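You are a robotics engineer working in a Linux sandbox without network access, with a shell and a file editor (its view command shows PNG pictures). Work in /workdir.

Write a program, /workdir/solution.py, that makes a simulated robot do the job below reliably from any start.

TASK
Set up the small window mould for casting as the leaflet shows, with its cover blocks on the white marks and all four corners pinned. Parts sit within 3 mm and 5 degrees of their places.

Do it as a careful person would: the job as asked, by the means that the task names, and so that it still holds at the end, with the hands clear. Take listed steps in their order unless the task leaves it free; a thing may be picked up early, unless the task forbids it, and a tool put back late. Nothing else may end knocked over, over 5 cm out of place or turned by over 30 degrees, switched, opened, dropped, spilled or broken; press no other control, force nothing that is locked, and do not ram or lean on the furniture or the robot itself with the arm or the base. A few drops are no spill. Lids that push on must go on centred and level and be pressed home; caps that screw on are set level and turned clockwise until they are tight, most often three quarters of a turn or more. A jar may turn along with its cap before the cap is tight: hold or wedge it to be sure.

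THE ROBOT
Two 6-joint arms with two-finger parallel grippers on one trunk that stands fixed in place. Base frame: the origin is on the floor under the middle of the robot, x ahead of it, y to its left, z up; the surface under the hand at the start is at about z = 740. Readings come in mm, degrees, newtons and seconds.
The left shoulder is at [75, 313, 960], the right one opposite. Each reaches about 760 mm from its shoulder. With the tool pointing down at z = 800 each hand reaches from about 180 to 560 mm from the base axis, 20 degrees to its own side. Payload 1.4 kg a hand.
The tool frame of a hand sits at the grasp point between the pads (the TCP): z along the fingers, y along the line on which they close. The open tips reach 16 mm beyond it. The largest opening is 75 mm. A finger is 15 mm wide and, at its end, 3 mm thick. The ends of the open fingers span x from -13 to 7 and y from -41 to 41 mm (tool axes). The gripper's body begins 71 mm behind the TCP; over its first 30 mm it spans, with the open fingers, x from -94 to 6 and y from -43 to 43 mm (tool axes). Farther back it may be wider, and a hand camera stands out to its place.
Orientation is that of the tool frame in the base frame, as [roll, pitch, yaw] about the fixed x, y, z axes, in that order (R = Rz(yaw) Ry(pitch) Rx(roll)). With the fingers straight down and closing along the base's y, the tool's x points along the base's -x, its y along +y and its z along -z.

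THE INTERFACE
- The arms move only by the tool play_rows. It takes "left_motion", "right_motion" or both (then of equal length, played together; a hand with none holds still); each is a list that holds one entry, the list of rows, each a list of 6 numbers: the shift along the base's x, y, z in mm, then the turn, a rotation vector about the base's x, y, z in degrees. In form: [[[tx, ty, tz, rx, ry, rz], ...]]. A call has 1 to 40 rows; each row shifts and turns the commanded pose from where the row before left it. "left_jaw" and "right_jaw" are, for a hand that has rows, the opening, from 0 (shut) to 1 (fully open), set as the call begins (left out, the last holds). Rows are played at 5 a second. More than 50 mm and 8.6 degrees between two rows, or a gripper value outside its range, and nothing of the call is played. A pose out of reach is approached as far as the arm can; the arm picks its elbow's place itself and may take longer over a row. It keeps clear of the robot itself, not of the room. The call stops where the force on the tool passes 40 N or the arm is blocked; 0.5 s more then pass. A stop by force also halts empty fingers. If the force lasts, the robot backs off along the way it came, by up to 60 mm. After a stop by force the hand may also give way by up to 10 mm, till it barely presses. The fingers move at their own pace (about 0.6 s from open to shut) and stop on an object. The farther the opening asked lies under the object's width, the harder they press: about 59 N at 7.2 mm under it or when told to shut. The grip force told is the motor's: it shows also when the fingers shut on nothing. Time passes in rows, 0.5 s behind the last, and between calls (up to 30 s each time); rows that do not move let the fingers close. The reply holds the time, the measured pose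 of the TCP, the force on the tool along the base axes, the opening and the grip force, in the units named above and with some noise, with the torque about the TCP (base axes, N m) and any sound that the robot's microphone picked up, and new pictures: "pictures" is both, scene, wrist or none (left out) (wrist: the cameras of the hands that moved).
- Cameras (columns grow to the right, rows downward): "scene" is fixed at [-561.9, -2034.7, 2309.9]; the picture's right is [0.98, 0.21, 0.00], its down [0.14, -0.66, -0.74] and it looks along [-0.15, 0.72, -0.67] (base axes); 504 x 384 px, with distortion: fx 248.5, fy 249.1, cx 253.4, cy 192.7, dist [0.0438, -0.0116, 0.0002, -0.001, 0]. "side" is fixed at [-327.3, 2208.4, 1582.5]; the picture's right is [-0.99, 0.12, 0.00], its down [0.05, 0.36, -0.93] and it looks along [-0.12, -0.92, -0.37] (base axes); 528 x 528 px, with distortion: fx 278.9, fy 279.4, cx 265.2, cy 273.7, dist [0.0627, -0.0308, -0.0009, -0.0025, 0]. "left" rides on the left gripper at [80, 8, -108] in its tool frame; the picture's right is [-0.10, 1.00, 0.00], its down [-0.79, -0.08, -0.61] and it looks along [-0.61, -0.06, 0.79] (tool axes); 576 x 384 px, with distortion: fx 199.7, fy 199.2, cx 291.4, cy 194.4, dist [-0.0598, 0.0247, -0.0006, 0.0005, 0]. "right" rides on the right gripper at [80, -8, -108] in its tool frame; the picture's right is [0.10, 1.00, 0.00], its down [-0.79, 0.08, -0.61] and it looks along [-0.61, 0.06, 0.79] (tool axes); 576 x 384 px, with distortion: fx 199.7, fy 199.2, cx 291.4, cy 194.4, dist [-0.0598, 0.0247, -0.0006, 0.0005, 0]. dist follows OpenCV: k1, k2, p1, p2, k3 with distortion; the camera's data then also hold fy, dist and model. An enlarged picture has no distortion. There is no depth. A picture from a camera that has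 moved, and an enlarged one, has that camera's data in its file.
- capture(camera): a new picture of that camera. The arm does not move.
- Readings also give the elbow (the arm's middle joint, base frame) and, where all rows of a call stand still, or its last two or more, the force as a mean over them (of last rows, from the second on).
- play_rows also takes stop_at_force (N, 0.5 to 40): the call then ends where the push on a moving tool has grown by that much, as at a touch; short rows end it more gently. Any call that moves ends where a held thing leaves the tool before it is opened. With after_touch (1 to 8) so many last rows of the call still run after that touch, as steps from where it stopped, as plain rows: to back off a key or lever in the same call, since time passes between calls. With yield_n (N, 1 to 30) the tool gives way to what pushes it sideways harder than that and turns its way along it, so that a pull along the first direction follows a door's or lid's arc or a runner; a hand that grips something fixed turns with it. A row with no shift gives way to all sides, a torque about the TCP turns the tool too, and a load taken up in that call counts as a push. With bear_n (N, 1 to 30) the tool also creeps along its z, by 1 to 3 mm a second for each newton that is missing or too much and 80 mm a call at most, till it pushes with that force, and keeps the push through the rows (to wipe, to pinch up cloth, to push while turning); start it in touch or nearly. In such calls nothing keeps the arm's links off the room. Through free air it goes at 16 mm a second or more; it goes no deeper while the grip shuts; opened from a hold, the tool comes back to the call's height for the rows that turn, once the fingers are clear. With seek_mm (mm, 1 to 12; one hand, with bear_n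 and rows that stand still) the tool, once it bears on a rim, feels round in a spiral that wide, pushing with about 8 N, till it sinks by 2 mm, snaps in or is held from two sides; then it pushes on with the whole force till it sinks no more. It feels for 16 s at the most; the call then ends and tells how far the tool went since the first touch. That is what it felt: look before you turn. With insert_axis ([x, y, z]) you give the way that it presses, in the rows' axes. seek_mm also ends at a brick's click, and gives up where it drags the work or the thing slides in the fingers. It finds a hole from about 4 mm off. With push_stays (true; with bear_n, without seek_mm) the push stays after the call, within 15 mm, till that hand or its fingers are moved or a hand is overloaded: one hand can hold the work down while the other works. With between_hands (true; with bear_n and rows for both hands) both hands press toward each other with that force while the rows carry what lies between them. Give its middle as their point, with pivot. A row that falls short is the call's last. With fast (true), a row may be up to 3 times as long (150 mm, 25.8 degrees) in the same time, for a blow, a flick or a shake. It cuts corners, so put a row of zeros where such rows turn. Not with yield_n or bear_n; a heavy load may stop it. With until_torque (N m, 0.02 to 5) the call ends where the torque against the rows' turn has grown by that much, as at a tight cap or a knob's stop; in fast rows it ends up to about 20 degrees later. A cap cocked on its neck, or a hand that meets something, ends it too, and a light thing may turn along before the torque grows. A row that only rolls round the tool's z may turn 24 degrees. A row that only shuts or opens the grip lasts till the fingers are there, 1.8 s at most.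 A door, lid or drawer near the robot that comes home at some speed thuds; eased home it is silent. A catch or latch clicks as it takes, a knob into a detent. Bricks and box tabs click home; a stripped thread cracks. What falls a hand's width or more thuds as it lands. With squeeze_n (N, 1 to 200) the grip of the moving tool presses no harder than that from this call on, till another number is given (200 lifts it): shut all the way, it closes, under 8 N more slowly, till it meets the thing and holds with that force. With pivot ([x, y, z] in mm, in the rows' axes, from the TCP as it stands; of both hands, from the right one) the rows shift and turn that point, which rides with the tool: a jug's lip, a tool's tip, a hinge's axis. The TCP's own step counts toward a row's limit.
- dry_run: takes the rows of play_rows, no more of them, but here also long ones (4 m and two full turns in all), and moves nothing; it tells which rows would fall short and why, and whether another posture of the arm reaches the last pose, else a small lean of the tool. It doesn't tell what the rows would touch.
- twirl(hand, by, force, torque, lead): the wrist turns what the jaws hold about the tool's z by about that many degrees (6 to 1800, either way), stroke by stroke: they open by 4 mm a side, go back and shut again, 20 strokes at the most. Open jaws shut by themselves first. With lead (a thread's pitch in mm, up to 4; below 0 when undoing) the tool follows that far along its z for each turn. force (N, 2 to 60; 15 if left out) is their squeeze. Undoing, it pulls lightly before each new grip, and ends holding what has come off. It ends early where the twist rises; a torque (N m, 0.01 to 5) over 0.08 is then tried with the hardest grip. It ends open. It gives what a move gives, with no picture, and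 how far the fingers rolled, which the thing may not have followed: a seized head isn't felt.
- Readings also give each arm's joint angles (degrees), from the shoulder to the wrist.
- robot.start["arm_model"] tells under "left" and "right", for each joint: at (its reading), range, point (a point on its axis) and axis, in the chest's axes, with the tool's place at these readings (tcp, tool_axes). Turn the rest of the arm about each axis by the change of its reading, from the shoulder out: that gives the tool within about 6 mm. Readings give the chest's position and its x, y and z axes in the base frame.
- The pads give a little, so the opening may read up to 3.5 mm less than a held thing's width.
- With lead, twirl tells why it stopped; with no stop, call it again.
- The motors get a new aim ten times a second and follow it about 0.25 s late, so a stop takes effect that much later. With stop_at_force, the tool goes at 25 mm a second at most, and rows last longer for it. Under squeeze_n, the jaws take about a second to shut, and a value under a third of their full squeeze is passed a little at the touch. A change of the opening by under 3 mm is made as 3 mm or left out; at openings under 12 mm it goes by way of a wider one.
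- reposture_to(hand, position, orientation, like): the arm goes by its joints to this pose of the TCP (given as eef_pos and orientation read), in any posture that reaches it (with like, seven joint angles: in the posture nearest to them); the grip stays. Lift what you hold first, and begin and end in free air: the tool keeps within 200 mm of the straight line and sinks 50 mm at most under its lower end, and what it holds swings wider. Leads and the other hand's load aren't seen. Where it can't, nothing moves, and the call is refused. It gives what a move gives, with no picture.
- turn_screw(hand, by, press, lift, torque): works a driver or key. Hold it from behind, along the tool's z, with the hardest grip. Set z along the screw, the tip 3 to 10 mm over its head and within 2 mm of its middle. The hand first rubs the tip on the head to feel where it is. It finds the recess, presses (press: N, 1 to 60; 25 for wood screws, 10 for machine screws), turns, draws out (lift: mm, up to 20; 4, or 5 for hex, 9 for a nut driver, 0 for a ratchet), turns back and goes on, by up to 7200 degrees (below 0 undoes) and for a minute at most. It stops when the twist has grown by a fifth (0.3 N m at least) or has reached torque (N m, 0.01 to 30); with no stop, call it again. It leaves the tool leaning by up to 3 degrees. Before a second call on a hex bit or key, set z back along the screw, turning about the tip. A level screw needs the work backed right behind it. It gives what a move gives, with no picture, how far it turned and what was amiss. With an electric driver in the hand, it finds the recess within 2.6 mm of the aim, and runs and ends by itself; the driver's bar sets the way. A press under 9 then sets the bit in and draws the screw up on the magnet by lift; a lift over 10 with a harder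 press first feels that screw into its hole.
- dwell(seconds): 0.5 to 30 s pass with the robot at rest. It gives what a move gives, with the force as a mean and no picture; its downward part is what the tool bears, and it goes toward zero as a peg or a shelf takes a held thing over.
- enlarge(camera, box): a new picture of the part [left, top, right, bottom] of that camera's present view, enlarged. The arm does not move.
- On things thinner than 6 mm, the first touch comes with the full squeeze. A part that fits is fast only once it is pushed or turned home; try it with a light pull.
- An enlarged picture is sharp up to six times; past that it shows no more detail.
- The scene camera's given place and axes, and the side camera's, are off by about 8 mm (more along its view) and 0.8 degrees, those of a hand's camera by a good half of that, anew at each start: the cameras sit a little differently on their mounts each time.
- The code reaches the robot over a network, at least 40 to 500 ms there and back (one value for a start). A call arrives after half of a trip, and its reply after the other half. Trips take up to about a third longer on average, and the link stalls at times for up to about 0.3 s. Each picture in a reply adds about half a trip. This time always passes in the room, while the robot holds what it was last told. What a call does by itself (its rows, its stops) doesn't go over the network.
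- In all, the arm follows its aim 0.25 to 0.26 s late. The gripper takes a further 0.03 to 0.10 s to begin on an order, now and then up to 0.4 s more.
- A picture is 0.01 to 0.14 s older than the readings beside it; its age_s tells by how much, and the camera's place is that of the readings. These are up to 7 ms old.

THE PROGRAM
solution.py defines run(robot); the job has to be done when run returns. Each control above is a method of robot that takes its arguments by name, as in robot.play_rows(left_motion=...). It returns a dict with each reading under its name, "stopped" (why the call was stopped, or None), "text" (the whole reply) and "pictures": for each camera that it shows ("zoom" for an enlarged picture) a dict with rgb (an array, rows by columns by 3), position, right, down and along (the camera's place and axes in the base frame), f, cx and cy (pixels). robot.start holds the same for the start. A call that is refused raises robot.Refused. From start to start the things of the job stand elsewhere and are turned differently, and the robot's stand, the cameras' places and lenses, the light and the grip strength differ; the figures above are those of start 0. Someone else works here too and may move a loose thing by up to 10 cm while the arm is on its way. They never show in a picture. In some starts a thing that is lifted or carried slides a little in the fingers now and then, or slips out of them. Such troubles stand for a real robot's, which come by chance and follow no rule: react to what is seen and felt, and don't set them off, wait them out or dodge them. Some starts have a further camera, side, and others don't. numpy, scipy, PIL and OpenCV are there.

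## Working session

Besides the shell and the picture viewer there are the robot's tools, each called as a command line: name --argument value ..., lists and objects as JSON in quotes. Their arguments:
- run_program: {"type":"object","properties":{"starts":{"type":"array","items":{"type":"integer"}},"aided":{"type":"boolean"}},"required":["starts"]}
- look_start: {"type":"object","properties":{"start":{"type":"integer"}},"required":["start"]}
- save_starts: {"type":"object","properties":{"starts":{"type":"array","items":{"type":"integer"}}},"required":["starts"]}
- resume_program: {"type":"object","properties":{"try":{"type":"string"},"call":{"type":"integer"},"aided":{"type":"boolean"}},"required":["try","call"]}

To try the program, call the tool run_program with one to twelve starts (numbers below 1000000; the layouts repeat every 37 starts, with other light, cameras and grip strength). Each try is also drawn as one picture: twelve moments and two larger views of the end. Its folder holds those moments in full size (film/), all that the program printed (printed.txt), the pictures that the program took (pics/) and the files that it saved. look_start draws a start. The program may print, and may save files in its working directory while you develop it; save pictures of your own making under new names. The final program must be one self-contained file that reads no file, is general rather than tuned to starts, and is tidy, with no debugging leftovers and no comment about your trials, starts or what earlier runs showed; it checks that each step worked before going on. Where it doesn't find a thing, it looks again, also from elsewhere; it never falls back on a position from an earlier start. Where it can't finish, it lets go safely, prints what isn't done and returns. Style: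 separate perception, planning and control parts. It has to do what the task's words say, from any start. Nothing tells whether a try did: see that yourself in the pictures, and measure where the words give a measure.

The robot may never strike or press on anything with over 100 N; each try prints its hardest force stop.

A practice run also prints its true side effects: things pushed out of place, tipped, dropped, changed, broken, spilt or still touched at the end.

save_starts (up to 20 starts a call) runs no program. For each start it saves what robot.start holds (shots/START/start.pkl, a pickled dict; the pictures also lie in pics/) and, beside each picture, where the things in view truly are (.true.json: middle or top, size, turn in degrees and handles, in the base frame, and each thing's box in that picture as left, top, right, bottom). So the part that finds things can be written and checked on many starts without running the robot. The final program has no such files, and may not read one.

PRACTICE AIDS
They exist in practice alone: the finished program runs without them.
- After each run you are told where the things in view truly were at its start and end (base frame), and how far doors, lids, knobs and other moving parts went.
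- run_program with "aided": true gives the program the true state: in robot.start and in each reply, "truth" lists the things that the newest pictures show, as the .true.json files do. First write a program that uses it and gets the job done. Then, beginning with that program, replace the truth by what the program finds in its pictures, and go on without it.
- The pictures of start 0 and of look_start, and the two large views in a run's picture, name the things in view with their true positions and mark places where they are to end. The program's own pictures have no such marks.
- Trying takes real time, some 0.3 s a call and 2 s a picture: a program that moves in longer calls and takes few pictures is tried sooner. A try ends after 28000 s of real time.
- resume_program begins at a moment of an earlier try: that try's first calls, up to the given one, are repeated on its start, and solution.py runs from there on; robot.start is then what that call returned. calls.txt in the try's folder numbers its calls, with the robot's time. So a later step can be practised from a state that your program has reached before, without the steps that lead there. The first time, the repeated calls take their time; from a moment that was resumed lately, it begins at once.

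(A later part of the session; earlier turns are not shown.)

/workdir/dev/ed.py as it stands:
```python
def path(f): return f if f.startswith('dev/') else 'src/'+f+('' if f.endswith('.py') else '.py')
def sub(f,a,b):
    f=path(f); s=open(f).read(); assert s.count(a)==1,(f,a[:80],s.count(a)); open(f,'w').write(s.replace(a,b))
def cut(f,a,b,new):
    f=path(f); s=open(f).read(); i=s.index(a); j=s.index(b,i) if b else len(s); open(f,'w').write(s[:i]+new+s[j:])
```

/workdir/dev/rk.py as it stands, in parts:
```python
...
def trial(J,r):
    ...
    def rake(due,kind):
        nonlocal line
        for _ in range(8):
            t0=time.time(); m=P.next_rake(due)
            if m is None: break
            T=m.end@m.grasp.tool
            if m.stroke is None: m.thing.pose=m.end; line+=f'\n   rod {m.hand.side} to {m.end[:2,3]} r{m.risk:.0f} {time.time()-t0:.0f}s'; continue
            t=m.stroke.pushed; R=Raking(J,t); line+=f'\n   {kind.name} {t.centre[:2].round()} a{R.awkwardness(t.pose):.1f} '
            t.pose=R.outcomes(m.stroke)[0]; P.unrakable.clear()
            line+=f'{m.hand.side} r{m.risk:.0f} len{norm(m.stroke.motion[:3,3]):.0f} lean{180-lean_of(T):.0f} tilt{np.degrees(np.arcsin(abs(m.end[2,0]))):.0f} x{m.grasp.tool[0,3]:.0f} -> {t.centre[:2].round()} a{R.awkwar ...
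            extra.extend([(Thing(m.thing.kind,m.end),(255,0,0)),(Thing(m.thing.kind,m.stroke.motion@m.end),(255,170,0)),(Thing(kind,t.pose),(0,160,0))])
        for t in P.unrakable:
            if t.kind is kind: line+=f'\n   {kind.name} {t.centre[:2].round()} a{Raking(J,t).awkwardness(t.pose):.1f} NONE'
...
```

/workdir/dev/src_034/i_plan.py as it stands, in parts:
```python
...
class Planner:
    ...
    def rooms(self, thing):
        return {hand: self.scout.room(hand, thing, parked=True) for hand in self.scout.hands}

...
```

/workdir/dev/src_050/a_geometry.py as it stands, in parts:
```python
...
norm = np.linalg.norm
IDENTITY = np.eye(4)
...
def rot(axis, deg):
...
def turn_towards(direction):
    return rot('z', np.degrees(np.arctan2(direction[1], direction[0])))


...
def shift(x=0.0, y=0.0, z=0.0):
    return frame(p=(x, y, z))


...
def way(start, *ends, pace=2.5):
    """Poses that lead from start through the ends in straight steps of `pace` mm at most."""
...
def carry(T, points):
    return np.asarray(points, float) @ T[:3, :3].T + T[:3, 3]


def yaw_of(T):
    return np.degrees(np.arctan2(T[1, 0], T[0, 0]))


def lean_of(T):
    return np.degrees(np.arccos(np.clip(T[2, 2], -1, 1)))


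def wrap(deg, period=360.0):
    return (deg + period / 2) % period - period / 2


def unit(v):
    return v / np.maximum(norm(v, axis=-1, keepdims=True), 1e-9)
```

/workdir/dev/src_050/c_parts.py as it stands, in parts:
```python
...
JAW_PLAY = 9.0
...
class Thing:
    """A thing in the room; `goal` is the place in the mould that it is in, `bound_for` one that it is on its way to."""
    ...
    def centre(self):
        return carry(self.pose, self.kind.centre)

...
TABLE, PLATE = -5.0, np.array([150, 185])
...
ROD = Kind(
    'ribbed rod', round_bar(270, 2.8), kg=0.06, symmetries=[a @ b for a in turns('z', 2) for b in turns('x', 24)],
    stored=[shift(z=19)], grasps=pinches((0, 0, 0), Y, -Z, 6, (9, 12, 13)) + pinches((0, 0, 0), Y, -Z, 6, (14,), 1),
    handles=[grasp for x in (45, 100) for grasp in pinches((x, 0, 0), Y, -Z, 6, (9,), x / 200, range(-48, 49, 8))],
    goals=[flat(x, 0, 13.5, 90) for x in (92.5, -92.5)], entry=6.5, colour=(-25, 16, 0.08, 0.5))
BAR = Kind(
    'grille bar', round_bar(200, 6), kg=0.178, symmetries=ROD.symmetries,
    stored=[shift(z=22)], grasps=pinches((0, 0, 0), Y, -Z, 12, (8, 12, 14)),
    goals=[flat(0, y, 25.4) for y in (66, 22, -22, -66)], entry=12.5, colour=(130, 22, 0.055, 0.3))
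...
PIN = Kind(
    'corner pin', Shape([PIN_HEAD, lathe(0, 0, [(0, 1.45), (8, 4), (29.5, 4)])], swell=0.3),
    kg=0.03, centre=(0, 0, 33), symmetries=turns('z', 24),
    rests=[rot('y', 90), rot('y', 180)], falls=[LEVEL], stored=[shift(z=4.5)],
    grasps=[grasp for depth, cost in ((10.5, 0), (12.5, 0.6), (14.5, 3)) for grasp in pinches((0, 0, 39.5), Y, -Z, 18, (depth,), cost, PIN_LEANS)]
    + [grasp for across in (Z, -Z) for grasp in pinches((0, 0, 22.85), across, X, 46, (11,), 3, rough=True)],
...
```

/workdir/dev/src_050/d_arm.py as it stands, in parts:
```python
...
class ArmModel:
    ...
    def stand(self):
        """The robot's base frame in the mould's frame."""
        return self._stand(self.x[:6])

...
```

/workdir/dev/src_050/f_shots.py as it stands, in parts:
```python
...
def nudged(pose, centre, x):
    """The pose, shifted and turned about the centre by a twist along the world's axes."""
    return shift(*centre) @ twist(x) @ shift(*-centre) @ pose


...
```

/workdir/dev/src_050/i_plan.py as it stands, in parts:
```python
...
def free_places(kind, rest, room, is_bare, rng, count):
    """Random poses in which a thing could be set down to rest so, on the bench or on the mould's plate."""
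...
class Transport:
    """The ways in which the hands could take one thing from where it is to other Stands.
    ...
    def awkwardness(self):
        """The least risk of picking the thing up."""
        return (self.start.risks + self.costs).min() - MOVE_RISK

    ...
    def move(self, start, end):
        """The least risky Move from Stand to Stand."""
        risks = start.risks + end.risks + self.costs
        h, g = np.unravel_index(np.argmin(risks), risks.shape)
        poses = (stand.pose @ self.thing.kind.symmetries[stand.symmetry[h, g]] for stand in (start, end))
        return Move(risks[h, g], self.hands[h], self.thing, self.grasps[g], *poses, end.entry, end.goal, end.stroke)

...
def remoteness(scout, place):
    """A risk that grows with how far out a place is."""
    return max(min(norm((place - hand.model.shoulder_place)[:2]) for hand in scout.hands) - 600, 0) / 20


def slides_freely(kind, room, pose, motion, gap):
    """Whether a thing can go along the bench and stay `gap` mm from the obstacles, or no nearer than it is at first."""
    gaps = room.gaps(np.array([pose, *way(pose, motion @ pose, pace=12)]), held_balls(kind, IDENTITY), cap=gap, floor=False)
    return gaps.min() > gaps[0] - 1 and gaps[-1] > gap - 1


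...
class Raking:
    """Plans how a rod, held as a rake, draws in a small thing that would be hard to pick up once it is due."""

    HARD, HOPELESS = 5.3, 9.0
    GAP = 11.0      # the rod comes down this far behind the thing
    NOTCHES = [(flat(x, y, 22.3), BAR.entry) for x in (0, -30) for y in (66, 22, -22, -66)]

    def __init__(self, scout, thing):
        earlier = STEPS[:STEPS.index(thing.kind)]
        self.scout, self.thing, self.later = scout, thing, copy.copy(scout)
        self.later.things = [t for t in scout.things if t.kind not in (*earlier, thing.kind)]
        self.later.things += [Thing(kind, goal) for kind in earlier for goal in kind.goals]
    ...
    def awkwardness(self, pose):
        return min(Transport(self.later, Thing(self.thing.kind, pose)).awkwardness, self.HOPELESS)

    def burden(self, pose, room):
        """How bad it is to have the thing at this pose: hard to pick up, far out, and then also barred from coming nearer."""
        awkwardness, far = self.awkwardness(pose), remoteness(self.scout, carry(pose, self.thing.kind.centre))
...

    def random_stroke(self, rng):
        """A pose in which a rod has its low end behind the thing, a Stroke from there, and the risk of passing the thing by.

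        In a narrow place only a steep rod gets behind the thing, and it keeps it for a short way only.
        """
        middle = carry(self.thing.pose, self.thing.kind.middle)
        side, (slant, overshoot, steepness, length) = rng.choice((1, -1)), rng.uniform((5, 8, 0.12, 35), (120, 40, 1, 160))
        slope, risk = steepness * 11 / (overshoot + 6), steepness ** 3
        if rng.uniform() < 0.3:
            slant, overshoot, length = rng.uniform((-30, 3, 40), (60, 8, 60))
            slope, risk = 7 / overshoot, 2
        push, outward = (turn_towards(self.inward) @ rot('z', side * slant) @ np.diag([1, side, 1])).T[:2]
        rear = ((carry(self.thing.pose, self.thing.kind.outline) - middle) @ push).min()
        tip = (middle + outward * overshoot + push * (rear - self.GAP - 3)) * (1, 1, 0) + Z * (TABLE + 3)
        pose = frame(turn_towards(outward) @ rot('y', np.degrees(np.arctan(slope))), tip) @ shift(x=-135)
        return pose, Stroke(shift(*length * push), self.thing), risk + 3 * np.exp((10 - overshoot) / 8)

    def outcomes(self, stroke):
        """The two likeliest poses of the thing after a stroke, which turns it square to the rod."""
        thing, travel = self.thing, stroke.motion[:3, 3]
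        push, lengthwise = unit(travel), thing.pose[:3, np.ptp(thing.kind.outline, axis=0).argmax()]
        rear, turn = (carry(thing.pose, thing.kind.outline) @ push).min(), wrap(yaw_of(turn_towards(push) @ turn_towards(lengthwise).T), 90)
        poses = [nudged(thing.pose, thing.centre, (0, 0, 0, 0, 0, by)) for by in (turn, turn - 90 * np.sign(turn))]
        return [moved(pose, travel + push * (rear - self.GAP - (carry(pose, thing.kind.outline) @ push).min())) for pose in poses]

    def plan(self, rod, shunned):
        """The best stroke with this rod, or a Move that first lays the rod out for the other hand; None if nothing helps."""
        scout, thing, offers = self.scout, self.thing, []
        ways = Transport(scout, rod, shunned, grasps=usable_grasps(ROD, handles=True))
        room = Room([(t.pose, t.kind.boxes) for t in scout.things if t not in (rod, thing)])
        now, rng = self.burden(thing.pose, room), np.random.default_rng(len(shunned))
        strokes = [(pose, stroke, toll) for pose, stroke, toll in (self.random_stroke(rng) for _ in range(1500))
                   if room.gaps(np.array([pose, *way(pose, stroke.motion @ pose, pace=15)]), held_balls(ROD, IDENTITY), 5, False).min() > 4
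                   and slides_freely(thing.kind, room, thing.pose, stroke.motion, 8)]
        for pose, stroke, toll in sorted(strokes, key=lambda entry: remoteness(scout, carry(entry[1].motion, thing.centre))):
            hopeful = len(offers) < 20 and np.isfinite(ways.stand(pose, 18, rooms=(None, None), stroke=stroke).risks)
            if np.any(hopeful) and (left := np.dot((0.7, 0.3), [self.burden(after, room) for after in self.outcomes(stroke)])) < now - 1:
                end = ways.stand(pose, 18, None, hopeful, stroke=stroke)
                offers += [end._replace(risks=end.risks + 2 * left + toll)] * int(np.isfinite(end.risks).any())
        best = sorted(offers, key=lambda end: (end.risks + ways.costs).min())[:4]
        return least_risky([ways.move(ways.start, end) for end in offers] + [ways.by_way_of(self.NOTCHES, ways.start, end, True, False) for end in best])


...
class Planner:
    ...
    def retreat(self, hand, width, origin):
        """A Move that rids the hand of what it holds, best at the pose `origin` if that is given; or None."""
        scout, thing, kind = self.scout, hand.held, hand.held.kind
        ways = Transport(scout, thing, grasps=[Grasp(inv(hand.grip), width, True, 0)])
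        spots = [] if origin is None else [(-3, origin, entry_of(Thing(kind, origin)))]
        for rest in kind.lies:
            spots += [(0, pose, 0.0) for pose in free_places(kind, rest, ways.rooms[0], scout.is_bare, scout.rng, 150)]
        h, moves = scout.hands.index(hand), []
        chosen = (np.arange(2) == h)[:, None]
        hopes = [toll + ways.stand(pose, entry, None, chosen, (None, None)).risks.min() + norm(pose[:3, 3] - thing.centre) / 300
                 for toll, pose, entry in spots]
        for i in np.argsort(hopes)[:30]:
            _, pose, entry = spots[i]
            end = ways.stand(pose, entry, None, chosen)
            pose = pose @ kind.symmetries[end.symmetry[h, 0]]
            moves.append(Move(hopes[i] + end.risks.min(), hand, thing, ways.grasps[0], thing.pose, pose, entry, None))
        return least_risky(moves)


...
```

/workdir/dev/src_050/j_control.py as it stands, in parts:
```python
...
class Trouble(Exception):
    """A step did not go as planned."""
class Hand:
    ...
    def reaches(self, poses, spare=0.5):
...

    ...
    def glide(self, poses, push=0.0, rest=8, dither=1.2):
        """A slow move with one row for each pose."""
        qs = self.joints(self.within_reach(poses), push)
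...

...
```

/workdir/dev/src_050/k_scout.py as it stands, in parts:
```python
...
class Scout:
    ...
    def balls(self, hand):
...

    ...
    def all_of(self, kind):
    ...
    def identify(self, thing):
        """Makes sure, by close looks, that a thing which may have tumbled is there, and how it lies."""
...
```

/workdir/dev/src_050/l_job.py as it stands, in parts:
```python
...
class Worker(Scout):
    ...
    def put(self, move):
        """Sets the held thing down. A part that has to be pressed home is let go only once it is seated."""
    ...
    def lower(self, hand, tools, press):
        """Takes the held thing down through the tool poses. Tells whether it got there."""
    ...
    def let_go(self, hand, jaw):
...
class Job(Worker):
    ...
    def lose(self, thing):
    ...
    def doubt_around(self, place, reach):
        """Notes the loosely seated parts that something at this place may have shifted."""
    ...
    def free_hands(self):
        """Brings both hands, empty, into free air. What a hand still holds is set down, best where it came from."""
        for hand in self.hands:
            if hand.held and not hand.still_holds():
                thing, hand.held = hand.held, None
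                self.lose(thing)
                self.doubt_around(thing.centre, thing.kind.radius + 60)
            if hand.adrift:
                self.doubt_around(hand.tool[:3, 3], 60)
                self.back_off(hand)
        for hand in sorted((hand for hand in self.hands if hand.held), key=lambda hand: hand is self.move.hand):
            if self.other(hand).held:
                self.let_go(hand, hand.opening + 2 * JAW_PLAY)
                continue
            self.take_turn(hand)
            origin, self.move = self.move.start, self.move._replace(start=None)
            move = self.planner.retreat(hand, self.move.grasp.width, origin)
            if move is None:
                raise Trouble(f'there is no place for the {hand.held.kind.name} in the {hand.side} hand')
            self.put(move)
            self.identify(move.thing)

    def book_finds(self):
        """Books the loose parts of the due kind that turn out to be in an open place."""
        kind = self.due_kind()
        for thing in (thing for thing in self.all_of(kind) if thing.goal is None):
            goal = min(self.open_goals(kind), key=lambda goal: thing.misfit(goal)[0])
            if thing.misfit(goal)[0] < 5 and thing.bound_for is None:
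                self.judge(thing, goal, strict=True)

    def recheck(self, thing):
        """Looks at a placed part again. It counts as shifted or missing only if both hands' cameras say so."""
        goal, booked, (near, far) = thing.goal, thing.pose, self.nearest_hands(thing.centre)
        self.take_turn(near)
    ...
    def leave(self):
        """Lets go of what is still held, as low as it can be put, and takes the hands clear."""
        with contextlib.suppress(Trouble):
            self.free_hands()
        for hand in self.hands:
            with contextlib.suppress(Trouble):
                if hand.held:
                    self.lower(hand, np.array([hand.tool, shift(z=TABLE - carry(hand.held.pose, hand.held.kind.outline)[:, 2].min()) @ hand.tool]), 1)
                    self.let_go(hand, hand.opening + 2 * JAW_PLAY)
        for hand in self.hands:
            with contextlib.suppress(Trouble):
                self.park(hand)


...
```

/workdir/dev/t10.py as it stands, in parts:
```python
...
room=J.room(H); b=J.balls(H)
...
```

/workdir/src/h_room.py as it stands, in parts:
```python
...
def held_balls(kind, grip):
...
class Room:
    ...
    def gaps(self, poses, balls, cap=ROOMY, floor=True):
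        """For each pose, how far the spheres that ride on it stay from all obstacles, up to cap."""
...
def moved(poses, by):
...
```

```bash
cd /workdir && export OMP_NUM_THREADS=1 && cat > dev/ee.py <<'EOF'
from ed import *
sub('i_plan','''            spots += [(0, pose, 0.0) for pose in free_places(kind, rest, ways.rooms[0], scout.is_bare, scout.rng, 150)]
        h, moves''','''            places = free_places(kind, rest, ways.rooms[0], scout.is_bare, scout.rng, 150)
            spots += [(rise, moved(pose, rise * Z), 0.0) for pose in places for rise in (0, 7)]
        spots += [(0, *notch) for notch in Raking.NOTCHES if kind is ROD and not any(bar.goal is not None for bar in scout.all_of(BAR))]
        h, moves''')
sub('l_job','''            if move is None:
                raise Trouble(f'there is no place for the {hand.held.kind.name} in the {hand.side} hand')
            self.put(move)
            self.identify(move.thing)
''','''            if move is None:
                self.abandon(hand)
            else:
                self.put(move)
                self.identify(move.thing)

    def abandon(self, hand):
        """Lets go of what is held where it is, as low as it can be put."""
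        thing, poses = hand.held, way(hand.tool, shift(z=-400) @ hand.tool, pace=4)
        free = (self.room(hand).gaps(poses, self.balls(hand)) > 0) & hand.reaches(poses)
        if free[0]:
            hand.glide(poses[:np.argmin(free)], rest=4)
        self.let_go(hand, hand.opening + 2 * JAW_PLAY)
        self.lose(thing)
        self.doubt_around(thing.centre, thing.kind.radius + 60)
''')
sub('l_job','''                    self.lower(hand, np.array([hand.tool, shift(z=TABLE - carry(hand.held.pose, hand.held.kind.outline)[:, 2].min()) @ hand.tool]), 1)
                    self.let_go(hand, hand.opening + 2 * JAW_PLAY)
''','''                    self.abandon(hand)
''')
sub('l_job','''"""Lets go of what is still held, as low as it can be put, and takes the hands clear."""''','''"""Lets go of what is still held, and takes the hands clear."""''')
EOF
python dev/ee.py && python dev/t10.py | tail -1; grep -n "def way" -A12 src/a_geometry.py
```

```text
(np.float64(9.627545675424432), array([-172.72,  277.85,    4.8 ]))
78:def way(start, *ends, pace=2.5):
79-    """Poses that lead from start through the ends in straight steps of `pace` mm at most."""
80-    poses = []
81-    for end in ends:
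82-        v = step(start, end)
83-        count = int(max(norm(v[:3]), 4 * norm(v[3:])) / pace) + 1
84-        poses += [stepped(start, v * (i + 1) / count) for i in range(count)]
85-        start = end
86-    return np.array(poses)
87-
88-
89-def carry(T, points):
90-    return np.asarray(points, float) @ T[:3, :3].T + T[:3, 3]
```

```bash
cd /workdir && export OMP_NUM_THREADS=1 && cat > dev/ee.py <<'EOF'
from ed import *
sub('l_job','hand.glide(poses[:np.argmin(free)], rest=4)','hand.glide(poses[np.logical_and.accumulate(free)], rest=4)')
cut('i_plan','    def outcomes(self, stroke):','    def plan(self, rod','''    def outcomes(self, rod_pose, stroke):
        """Two likely poses of the thing after a stroke, which turns a block square to the rod."""
        thing, travel = self.thing, stroke.motion[:3, 3]
        push, lengthwise = unit(travel), thing.pose[:3, np.ptp(thing.kind.outline, axis=0).argmax()]
        if thing.kind is PIN and lean_of(thing.pose) < 135:
            return [self.rolled(rod_pose, travel, rot('z', veer) @ lengthwise) for veer in (10, -10)]
        rear, turn = (carry(thing.pose, thing.kind.outline) @ push).min(), wrap(yaw_of(turn_towards(push) @ turn_towards(lengthwise).T), 90)
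        poses = [nudged(thing.pose, thing.centre, (0, 0, 0, 0, 0, by)) for by in (turn, turn - 90 * np.sign(turn))]
        return [moved(pose, travel + push * (rear - self.GAP - (carry(pose, thing.kind.outline) @ push).min())) for pose in poses]

    def rolled(self, rod_pose, travel, axis):
        """A lying pin rolls square to its axis, until it passes the rod's end or under the rod. Pushed on its head, it slides."""
        pin, push, outward = self.thing, unit(travel), turn_towards(rod_pose[:3, 0]) @ X
        course = push if axis @ push < -0.96 else np.cross(Z, axis) * np.sign(np.cross(Z, axis) @ push)
        overshoot = (carry(rod_pose, (135, 0, 0)) - carry(pin.pose, PIN.middle)) @ outward
        sideways = overshoot + 8 if course @ outward > 0 else 15 / -rod_pose[2, 0] - overshoot
        return moved(pin.pose, course / max(course @ push / (norm(travel) - self.GAP), abs(course @ outward) / max(sideways, 10)))

''')
sub('i_plan','''            if np.any(hopeful) and (left := np.dot((0.7, 0.3), [self.burden(after, room) for after in self.outcomes(stroke)])) < now - 1:
''','''            if np.any(hopeful) and (left := np.mean([self.burden(after, room) for after in self.outcomes(pose, stroke)])) < now - 1:
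''')
sub('dev/rk.py','R.outcomes(m.stroke)[0]','R.outcomes(m.end,m.stroke)[np.random.default_rng(_).integers(2)]')
sub('dev/rk.py','''a{Raking(J,t).awkwardness(t.pose):.1f} NONE\'''','''a{Raking(J,t).awkwardness(t.pose):.1f} nip{Transport(Raking(J,t).later,Thing(kind,t.pose),nipping=True).awkwardness:.1f} NONE\'''')
sub('dev/rk.py','''{t.centre[:2].round()} a{R.awkwardness(t.pose):.1f} \'''','''{t.centre[:2].round()} ax{t.pose[:2,2].round(1)} a{R.awkwardness(t.pose):.1f} nip{Transport(R.later,Thing(kind,t.pose),nipping=True).awkwardness:.1f} \'''')
EOF
python dev/ee.py && K=P timeout 560 python dev/rk.py 050_start115 050_start127 050_start143 050_start114 049_start103 049_start108 | cut -c1-200
```

```text
050_start115 c=[11, 0]
   corner pin [290. 108.] ax[-0.1 -1. ] a8.9 nip8.9 left r14 len83 lean46 tilt19 x1 -> [211. 127.] a2.4 37s
   corner pin [288. 155.] ax[-1.  -0.3] a9.0 nip6.7 left r27 len81 lean52 tilt10 x42 -> [281. 170.] a9.0 13s
   corner pin [281. 170.] ax[-1.  -0.3] a9.0 nip6.7 left r26 len56 lean45 tilt13 x1 -> [279. 181.] a9.0 10s
   corner pin [279. 181.] a9.0 nip6.7 NONE
050_start127 c=[-1, 5]
   corner pin [319. 151.] a9.0 nip14.0 NONE
050_start143 c=[23, -4]
   rod right to [-30.  22.] r23 24s
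   corner pin [336. 195.] ax[0.1 1. ] a9.0 nip11.2 left r19 len85 lean48 tilt18 x44 -> [260. 193.] a5.0 23s
   corner pin [281. 235.] a9.0 nipinf NONE
050_start114 c=[5, 6]
   rod right to [  0. -22.] r24 22s
   corner pin [237. 207.] ax[ 1.  -0.1] a9.0 nipinf left r20 len57 lean44 tilt64 x-5 -> [194. 193.] a2.5 13s
   corner pin [153. 280.] a9.0 nip7.6 NONE
   corner pin [294. 260.] a5.4 nip5.4 NONE
049_start103 c=[-4, 5]
   rod right to [  0. -22.] r42 9s
   corner pin [292. 297.] ax[-0.8 -0.7] a9.0 nip8.9 left r37 len47 lean33 tilt41 x-6 -> [263. 320.] a9.0 13s
   corner pin [263. 320.] ax[-0.8 -0.7] a9.0 nip10.7 left r20 len55 lean52 tilt63 x-6 -> [240. 358.] a2.1 12s
   corner pin [305. 212.] ax[-0.  1.] a9.0 nip8.8 left r21 len46 lean35 tilt9 x-5 -> [256. 219.] a9.0 49s
   corner pin [314. 136.] ax[ 1.  -0.2] a9.0 nipinf left r25 len143 lean61 tilt28 x0 -> [195. 192.] a2.2 19s
   corner pin [256. 219.] a9.0 nipinf NONE
049_start108 c=[-1, -7]
   rod right to [-30. -22.] r34 13s
   corner pin [274. 173.] ax[-0.8 -0.6] a8.2 nip6.8 left r30 len54 lean53 tilt42 x0 -> [239. 210.] a9.0 16s
   corner pin [312. 228.] ax[-0.3 -1. ] a9.0 nip8.5 left r34 len76 lean32 tilt26 x-7 -> [290. 239.] a9.0 42s
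   corner pin [290. 239.] ax[-0.3 -1. ] a9.0 nip9.7 left r42 len53 lean36 tilt35 x-7 -> [274. 248.] a9.0 13s
   corner pin [239. 210.] a9.0 nip10.4 NONE
   corner pin [274. 248.] a9.0 nipinf NONE
```

View /workdir/pics/mont.png

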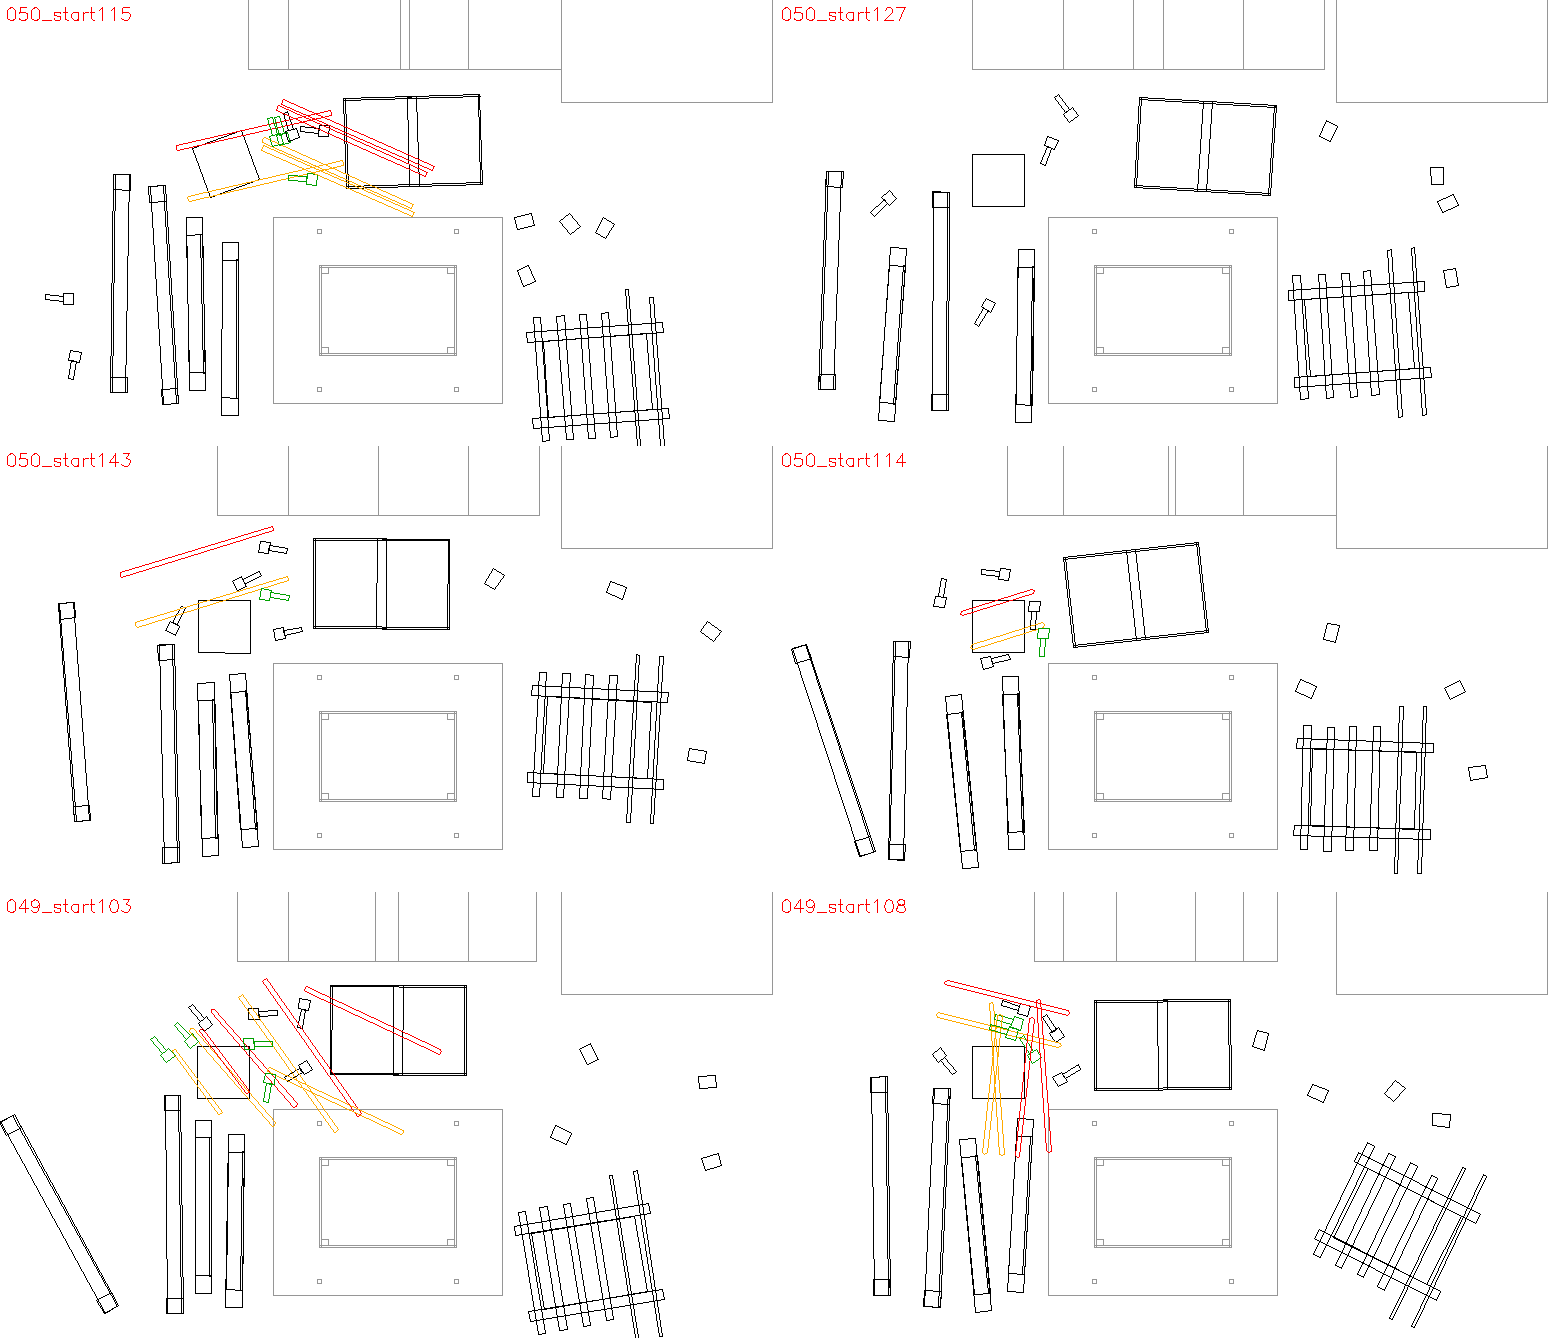

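```bash
cd /workdir && for f in runs/04[5-9]_start* runs/050_start*; do [ -f $f/log.txt ] || continue; n=${f##*start}; echo "$((n%37)) ${f#runs/} $(grep -o 'calls [0-9]* ' $f/log.txt | tail -1) $(grep -o 'placed [0-9]*' $f/log.txt | tail -1) rakes $(grep -c RAKE $f/log.txt) nips $(grep '^MOVE' $f/log.txt | grep 'corner pin' | grep -v RAKE| grep -c askew1) $(grep -o 'EXC.\{0,40\}' $f/log.txt)"; done | sort -n
```

```text
0 050_start111 calls 1288  placed 19 rakes 0 nips 0 
1 046_start1 calls 1492  placed 19 rakes 4 nips 0 
2 050_start113 calls 1002  placed 19 rakes 0 nips 0 
3 049_start77   rakes 0 nips 0 
3 050_start114 calls 1129  placed 19 rakes 1 nips 2 
4 050_start115 calls 1530  placed 18 rakes 3 nips 2 
5 049_start79 calls 404  placed 3 rakes 0 nips 0 EXC RuntimeError('dev limit') ['run:3029', 
5 050_start116 calls 1091  placed 19 rakes 2 nips 0 
6 050_start117 calls 1060  placed 19 rakes 0 nips 0 
7 050_start118 calls 920  placed 19 rakes 0 nips 0 
9 050_start120 calls 1066  placed 19 rakes 0 nips 1 
11 050_start122 calls 1207  placed 19 rakes 1 nips 1 
13 048_start50 calls 803  placed 19 rakes 0 nips 0 
14 048_start51 calls 1042  placed 19 rakes 0 nips 0 
15 045_start15 calls 509  placed 3 rakes 0 nips 0 EXC RuntimeError('dev limit') ['run:2888', 
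15 046_start15 calls 1720  placed 19 rakes 9 nips 1 
16 049_start90 calls 826  placed 10 rakes 6 nips 0 EXC RuntimeError('dev limit') ['run:3029', 
16 050_start127 calls 358  placed 4 rakes 2 nips 0 
17 048_start54 calls 978  placed 19 rakes 0 nips 1 
18 048_start55 calls 510  placed 9 rakes 0 nips 0 
18 049_start92 calls 1209  placed 19 rakes 0 nips 0 
19 046_start19 calls 955  placed 19 rakes 1 nips 0 
20 046_start20 calls 1053  placed 19 rakes 0 nips 0 
21 048_start58 calls 1076  placed 19 rakes 1 nips 1 
22 048_start59 calls 46  placed 0 rakes 0 nips 0 
22 049_start96 calls 927  placed 19 rakes 0 nips 0 
23 048_start60 calls 1054  placed 19 rakes 0 nips 0 
24 046_start24 calls 1035  placed 19 rakes 1 nips 0 
25 046_start25 calls 22  placed 0 rakes 0 nips 0 
25 048_start25 calls 979  placed 12 rakes 0 nips 0 EXC RuntimeError('dev limit') ['run:2945', 
26 048_start63 calls 1082  placed 18 rakes 0 nips 0 EXC RuntimeError('dev limit') ['run:2945', 
26 049_start100 calls 938  placed 18 rakes 0 nips 0 EXC RuntimeError('dev limit') ['run:3029', 
26 050_start137 calls 936  placed 19 rakes 1 nips 0 
27 046_start27 calls 1813  placed 19 rakes 0 nips 0 
28 048_start65 calls 923  placed 19 rakes 0 nips 1 
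29 049_start103 calls 1385  placed 19 rakes 6 nips 2 
30 048_start67 calls 1033  placed 19 rakes 0 nips 1 
31 048_start68 calls 1353  placed 19 rakes 0 nips 0 
32 045_start32 calls 1289  placed 17 rakes 2 nips 4 EXC RuntimeError('dev limit') ['run:2888', 
32 046_start32 calls 1670  placed 16 rakes 2 nips 0 EXC RuntimeError('dev limit') ['run:2917', 
32 049_start106 calls 987  placed 8 rakes 2 nips 0 EXC RuntimeError('dev limit') ['run:3029', 
32 050_start143 calls 1540  placed 19 rakes 3 nips 1 
33 049_start107 calls 1071  placed 19 rakes 0 nips 0 
34 049_start108 calls 1606  placed 19 rakes 3 nips 2 
35 049_start109 calls 907  placed 19 rakes 0 nips 0 
36 049_start110 calls 798  placed 19 rakes 0 nips 1 
```

```bash
cd /workdir && for f in runs/04[5-9]_start* runs/050_start*; do [ -f $f/log.txt ] || continue; grep -v "^    " $f/log.txt | awk -v r=${f#runs/} '/^MOVE/{if(p)print r,p,"=>",o; p="";o=""; if($0~/^MOVE [0-9]+ corner pin/ && $0~/askew1/){p=$0;sub(/MOVE [0-9]+ corner pin /,"",p);sub(/->.*grip/,"",p);sub(/askew1/,"",p)}} !/^MOVE/{ if(p && o==""){ if($0~/picked/)o="picked "$4; else if($0!~/IDENT|STATE|stock/)o=$0 } } END{if(p)print r,p,"=>",o}'; done | cut -c1-150
```

```text
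045_start32 left risk25.1 [361. 205.] lean58 [ 3.8 -2.3 19.3]  => STOP 1228 stopped in row 19 (left hand): the force on the tool passed its limit at 4
045_start32 left risk28.0 [362. 205.] lean58 [ 4.5 -1.7 17.6]  => a corner pin is not where it was
045_start32 left risk28.1 [376. 207.] lean62 [ 5.1  0.  19.9]  => STOP 1271 stopped in row 15 (left hand): the force on the tool passed its limit at 4
045_start32 left risk30.4 [377. 208.] lean62 [ 5.  -0.2 19.9]  => STOP 1284 stopped in row 22 (left hand): the force on the tool passed its limit at 4
046_start15 left risk15.8 [173. 170.] lean21 [-0.5 10.1 11. ]  => picked 45.1
048_start54 left risk17.0 [261. 469.] lean39 [-0.5 10.1 11. ]  => picked 45.1
048_start58 left risk17.9 [255. 213.] lean13 [-3.4  3.4 13.6]  => picked 21.4
048_start65 left risk21.0 [269. 240.] lean26 [-4.  -2.6 16.9]  => picked 21.4
048_start67 left risk16.1 [274. 243.] lean15 [-0.5 10.1 11. ]  => picked 44.9
049_start103 left risk21.5 [291. 298.] lean42 [-1.6  3.5 16.6]  => picked 21.1
049_start103 left risk21.8 [317. 164.] lean53 [ 2.3  0.2 14.8]  => picked 16.5
049_start108 left risk16.7 [288. 288.] lean42 [ -0.5 -10.1  11. ]  => picked 45.1
049_start108 left risk18.5 [251. 204.] lean39 [ -0.5 -10.1  11. ]  => picked 45.1
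049_start110 left risk17.7 [285. 238.] lean18 [ -0.5 -10.1  11. ]  => a corner pin is not where it was
050_start114 left risk18.0 [293. 259.] lean42 [ -0.5 -10.1  11. ]  => picked 45.2
050_start114 left risk20.1 [152. 280.] lean38 [-1.5 -4.4 19.3]  => picked 14.8
050_start115 left risk28.1 [263. 213.] lean53 [ 0.8 -3.2 21.6]  => a corner pin is not where it was
050_start115 left risk31.5 [268. 222.] lean60 [ 2.1 -1.  20.7]  => a corner pin is not where it was
050_start120 left risk17.1 [293. 236.] lean33 [ -0.5 -10.1  11. ]  => picked 45.0
050_start122 left risk22.9 [382. 200.] lean53 [-2.5  3.9 19.7]  => picked 15.0
050_start143 left risk19.2 [267. 238.] lean36 [-0.5 10.1 11. ]  => picked 44.8
```

```bash
cd /workdir && export OMP_NUM_THREADS=1 && cat > dev/ee.py <<'EOF'
from ed import *
sub('i_plan','''        In a narrow place only a steep rod gets behind the thing, and it keeps it for a short way only.
''','''        In a narrow place only a steep rod gets behind the thing, and it keeps it for a short way only.
        A pin that points at the rod is hooked: the rod comes down across its shank and draws it by the head.
''')
sub('i_plan','''        tip = (middle + outward''','''        if self.thing.kind is PIN and self.thing.pose[:3, 2] @ push > 0.88:
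            overshoot = rng.uniform(22, 70)
            rear, slope, risk = -8, np.tan(12.8 / overshoot), 15 / overshoot
        tip = (middle + outward''')
sub('i_plan','''Pushed on its head, it slides."""''','''Pushed endwise, it slides."""''')
sub('i_plan','course = push if axis @ push < -0.96 else','course = push if abs(axis @ push) > 0.96 else')
cut('i_plan','        now, rng = self.burden(thing.pose, room)','        best = sorted(offers','''        now, rng, strokes = self.burden(thing.pose, room), np.random.default_rng(len(shunned)), []
        nip = Transport(self.later, Thing(thing.kind, thing.pose), nipping=True).awkwardness
        now = min(now, nip) if nip < self.CLEAN_NIP else now
        for pose, stroke, toll in (self.random_stroke(rng) for _ in range(1500)):
            if room.gaps(np.array([pose, *way(pose, stroke.motion @ pose, pace=15)]), held_balls(ROD, IDENTITY), 5, False).min() > 4:
                outcomes = self.outcomes(pose, stroke)
                places = carry_all(outcomes, thing.kind.centre)
                if all(slides_freely(thing.kind, room, thing.pose, shift(*place - thing.centre), 8) for place in places):
                    strokes.append((sum(remoteness(scout, place) for place in places), pose, stroke, toll, outcomes))
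        for _, pose, stroke, toll, outcomes in sorted(strokes, key=lambda entry: entry[0]):
            hopeful = len(offers) < 20 and np.isfinite(ways.stand(pose, 18, rooms=(None, None), stroke=stroke).risks)
            if np.any(hopeful) and (left := np.mean([self.burden(after, room) for after in outcomes])) < now - 1:
                end = ways.stand(pose, 18, None, hopeful, stroke=stroke)
                offers += [end._replace(risks=end.risks + 2 * left + toll)] * int(np.isfinite(end.risks).any())
''')
sub('i_plan','places = carry_all(outcomes, thing.kind.centre)','places = [carry(after, thing.kind.centre) for after in outcomes]')
sub('i_plan','HARD, HOPELESS = 5.3, 9.0','HARD, CLEAN_NIP, HOPELESS = 5.3, 7.5, 9.0')
EOF
python dev/ee.py && K=P timeout 560 python dev/rk.py 050_start115 050_start127 050_start143 050_start114 049_start103 049_start108 | cut -c1-200
```

```text
050_start115 c=[11, 0]
   corner pin [288. 155.] ax[-1.  -0.3] a9.0 nip6.7 left r10 len59 lean49 tilt13 x-2 -> [241. 145.] a2.2 17s
   corner pin [290. 108.] ax[-0.1 -1. ] a8.9 nip8.9 left r26 len56 lean67 tilt43 x-4 -> [270. 106.] a5.0 13s
050_start127 c=[-1, 5]
   corner pin [319. 151.] ax[-0.8 -0.6] a9.0 nip14.0 left r18 len138 lean41 tilt23 x103 -> [212.  83.] a5.5 22s
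   corner pin [212.  83.] ax[-0.8 -0.6] a5.5 nip5.5 left r18 len50 lean41 tilt24 x103 -> [182. 110.] a3.7 70s
050_start143 c=[23, -4]
   rod right to [  0. -22.] r35 34s
   corner pin [336. 195.] ax[0.1 1. ] a9.0 nip11.2 left r31 len139 lean35 tilt21 x-8 -> [309. 320.] a5.3 29s
   corner pin [281. 235.] a9.0 nipinf NONE
   corner pin [309. 320.] a5.3 nip5.3 NONE
050_start114 c=[5, 6]
   rod right to [ 0. 22.] r24 17s
   corner pin [237. 207.] ax[ 1.  -0.1] a9.0 nipinf left r20 len57 lean53 tilt46 x-0 -> [194. 192.] a2.2 10s
   corner pin [153. 280.] a9.0 nip7.6 NONE
   corner pin [294. 260.] a5.4 nip5.4 NONE
049_start103 c=[-4, 5]
   rod right to [  0. -22.] r51 19s
   corner pin [292. 297.] ax[-0.8 -0.7] a9.0 nip8.9 left r47 len45 lean64 tilt43 x-1 -> [280. 307.] a9.0 22s
   corner pin [305. 212.] ax[-0.  1.] a9.0 nip8.8 left r16 len61 lean34 tilt23 x-7 -> [303. 262.] a5.3 65s
   corner pin [314. 136.] ax[ 1.  -0.2] a9.0 nipinf left r22 len139 lean58 tilt16 x-2 -> [199. 191.] a2.1 58s
   corner pin [280. 307.] a9.0 nip8.0 NONE
   corner pin [303. 262.] a5.3 nip5.3 NONE
```

```bash
cd /workdir && sed -n '/^class Raking/,/^# ====.*what to do next/p' src/i_plan.py; cat dev/res.sh dev/xres.py
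```

```text
class Raking:
    """Plans how a rod, held as a rake, draws in a small thing that would be hard to pick up once it is due."""

    HARD, CLEAN_NIP, HOPELESS = 5.3, 7.5, 9.0
    GAP = 11.0      # the rod comes down this far behind the thing
    NOTCHES = [(flat(x, y, 22.3), BAR.entry) for x in (0, -30) for y in (66, 22, -22, -66)]

    def __init__(self, scout, thing):
        earlier = STEPS[:STEPS.index(thing.kind)]
        self.scout, self.thing, self.later = scout, thing, copy.copy(scout)
        self.later.things = [t for t in scout.things if t.kind not in (*earlier, thing.kind)]
        self.later.things += [Thing(kind, goal) for kind in earlier for goal in kind.goals]
        self.inward = min((hand.model.shoulder_place - thing.centre for hand in scout.hands), key=norm)
        hard = self.HARD if remoteness(scout, thing.centre) else self.HOPELESS
        self.needed = not is_standing_pin(thing) and self.awkwardness(thing.pose) >= hard

    def awkwardness(self, pose):
        return min(Transport(self.later, Thing(self.thing.kind, pose)).awkwardness, self.HOPELESS)

    def burden(self, pose, room):
        """How bad it is to have the thing at this pose: hard to pick up, far out, and then also barred from coming nearer."""
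        awkwardness, far = self.awkwardness(pose), remoteness(self.scout, carry(pose, self.thing.kind.centre))
        ways = (shift(*turn_towards(self.inward) @ rot('z', slant) @ X * 90) for slant in (0, 25, -25))
        barred = awkwardness > self.HARD and not any(slides_freely(self.thing.kind, room, pose, motion, 8) for motion in ways)
        return awkwardness + (3 * (awkwardness - self.HARD) if barred else far)

    def random_stroke(self, rng):
        """A pose in which a rod has its low end behind the thing, a Stroke from there, and the risk of passing the thing by.

        In a narrow place only a steep rod gets behind the thing, and it keeps it for a short way only.
        A pin that points at the rod is hooked: the rod comes down across its shank and draws it by the head.
        """
        middle = carry(self.thing.pose, self.thing.kind.middle)
        side, (slant, overshoot, steepness, length) = rng.choice((1, -1)), rng.uniform((5, 8, 0.12, 35), (120, 40, 1, 160))
        slope, risk = steepness * 11 / (overshoot + 6), steepness ** 3
        if rng.uniform() < 0.3:
            slant, overshoot, length = rng.uniform((-30, 3, 40), (60, 8, 60))
            slope, risk = 7 / overshoot, 2
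        push, outward = (turn_towards(self.inward) @ rot('z', side * slant) @ np.diag([1, side, 1])).T[:2]
        rear = ((carry(self.thing.pose, self.thing.kind.outline) - middle) @ push).min()
        if self.thing.kind is PIN and self.thing.pose[:3, 2] @ push > 0.88:
            overshoot = rng.uniform(22, 70)
            rear, slope, risk = -8, np.tan(12.8 / overshoot), 15 / overshoot
        tip = (middle + outward * overshoot + push * (rear - self.GAP - 3)) * (1, 1, 0) + Z * (TABLE + 3)
        pose = frame(turn_towards(outward) @ rot('y', np.degrees(np.arctan(slope))), tip) @ shift(x=-135)
        return pose, Stroke(shift(*length * push), self.thing), risk + 3 * np.exp((10 - overshoot) / 8)

    def outcomes(self, rod_pose, stroke):
        """Two likely poses of the thing after a stroke, which turns a block square to the rod."""
        thing, travel = self.thing, stroke.motion[:3, 3]
        push, lengthwise = unit(travel), thing.pose[:3, np.ptp(thing.kind.outline, axis=0).argmax()]
        if thing.kind is PIN and lean_of(thing.pose) < 135:
            return [self.rolled(rod_pose, travel, rot('z', veer) @ lengthwise) for veer in (10, -10)]
        rear, turn = (carry(thing.pose, thing.kind.outline) @ push).min(), wrap(yaw_of(turn_towards(push) @ turn_towards(lengthwise).T), 90)
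        poses = [nudged(thing.pose, thing.centre, (0, 0, 0, 0, 0, by)) for by in (turn, turn - 90 * np.sign(turn))]
        return [moved(pose, travel + push * (rear - self.GAP - (carry(pose, thing.kind.outline) @ push).min())) for pose in poses]

    def rolled(self, rod_pose, travel, axis):
        """A lying pin rolls square to its axis, until it passes the rod's end or under the rod. Pushed endwise, it slides."""
        pin, push, outward = self.thing, unit(travel), turn_towards(rod_pose[:3, 0]) @ X
        course = push if abs(axis @ push) > 0.96 else np.cross(Z, axis) * np.sign(np.cross(Z, axis) @ push)
        overshoot = (carry(rod_pose, (135, 0, 0)) - carry(pin.pose, PIN.middle)) @ outward
        sideways = overshoot + 8 if course @ outward > 0 else 15 / -rod_pose[2, 0] - overshoot
        return moved(pin.pose, course / max(course @ push / (norm(travel) - self.GAP), abs(course @ outward) / max(sideways, 10)))

    def plan(self, rod, shunned):
        """The best stroke with this rod, or a Move that first lays the rod out for the other hand; None if nothing helps."""
        scout, thing, offers = self.scout, self.thing, []
        ways = Transport(scout, rod, shunned, grasps=usable_grasps(ROD, handles=True))
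        room = Room([(t.pose, t.kind.boxes) for t in scout.things if t not in (rod, thing)])
        now, rng, strokes = self.burden(thing.pose, room), np.random.default_rng(len(shunned)), []
        nip = Transport(self.later, Thing(thing.kind, thing.pose), nipping=True).awkwardness
        now = min(now, nip) if nip < self.CLEAN_NIP else now
        for pose, stroke, toll in (self.random_stroke(rng) for _ in range(1500)):
            if room.gaps(np.array([pose, *way(pose, stroke.motion @ pose, pace=15)]), held_balls(ROD, IDENTITY), 5, False).min() > 4:
                outcomes = self.outcomes(pose, stroke)
                places = [carry(after, thing.kind.centre) for after in outcomes]
                if all(slides_freely(thing.kind, room, thing.pose, shift(*place - thing.centre), 8) for place in places):
                    strokes.append((sum(remoteness(scout, place) for place in places), pose, stroke, toll, outcomes))
        for _, pose, stroke, toll, outcomes in sorted(strokes, key=lambda entry: entry[0]):
            hopeful = len(offers) < 20 and np.isfinite(ways.stand(pose, 18, rooms=(None, None), stroke=stroke).risks)
            if np.any(hopeful) and (left := np.mean([self.burden(after, room) for after in outcomes])) < now - 1:
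                end = ways.stand(pose, 18, None, hopeful, stroke=stroke)
                offers += [end._replace(risks=end.risks + 2 * left + toll)] * int(np.isfinite(end.risks).any())
        best = sorted(offers, key=lambda end: (end.risks + ways.costs).min())[:4]
        return least_risky([ways.move(ways.start, end) for end in offers] + [ways.by_way_of(self.NOTCHES, ways.start, end, True, False) for end in best])


# ============================================================================ planning: what to do next
#!/bin/bash
# res.sh RUN CALL : builds a solution that goes on from the saved state
printf "def experiment(robot):\n    S=pickle.load(open('/workdir/runs/$1/state%04d.pkl','rb')); robot.n=S['n']; finish(thaw(S,robot))\n" $2 > dev/xres.py
python dev/mk.py dev/hooks.py dev/xres.py
def experiment(robot):
    S=pickle.load(open('/workdir/runs/037_start1/state0266.pkl','rb')); robot.n=S['n']; J=thaw(S,robot)
    hand=J.hands[1]; J.take_turn(hand); q0=np.array([5,69,33,46,66,-38.]); N=np.array([0,-.5,1,-.5,0,0])
    J.go(hand,q0)
    def shot(tag):
        sh=hand.shoot(); c0=sh.camera; best=None
        for dx in (0,-6,-12,-18,-24,-32,-40):
            sh.camera=shift(dx)@c0; sh.cov=np.diag([3,3,3,.6,.6,.6])**2
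            for _ in range(2):
                back=inv(sh.camera); sights=sh.sights(MOULD.shape,lambda x,seen=back:inv(twist(x))@seen,sh.blockers(J.things,J.mould),gap=3)
                f=Fit(sights,sh.cov); sh.camera=sh.camera@twist(f.x)
            if best is None or f.score>best[0]: best=f.score,f.support,sh.camera
        sh.rec['camera']=best[2]; print(tag,hand.q,round(best[1],2),step(c0@inv(hand.model.seat),best[2]@inv(hand.model.seat)))
    shot('arrive'); robot.dwell(seconds=5); shot('dwell')
    for q3 in (60,50,42,37,33,30,27,24,21,33):
        hand.travel(np.linspace(hand.q,q0+N*(q3-33),5),np.full(5,10.),rest=8); shot('q3')
```

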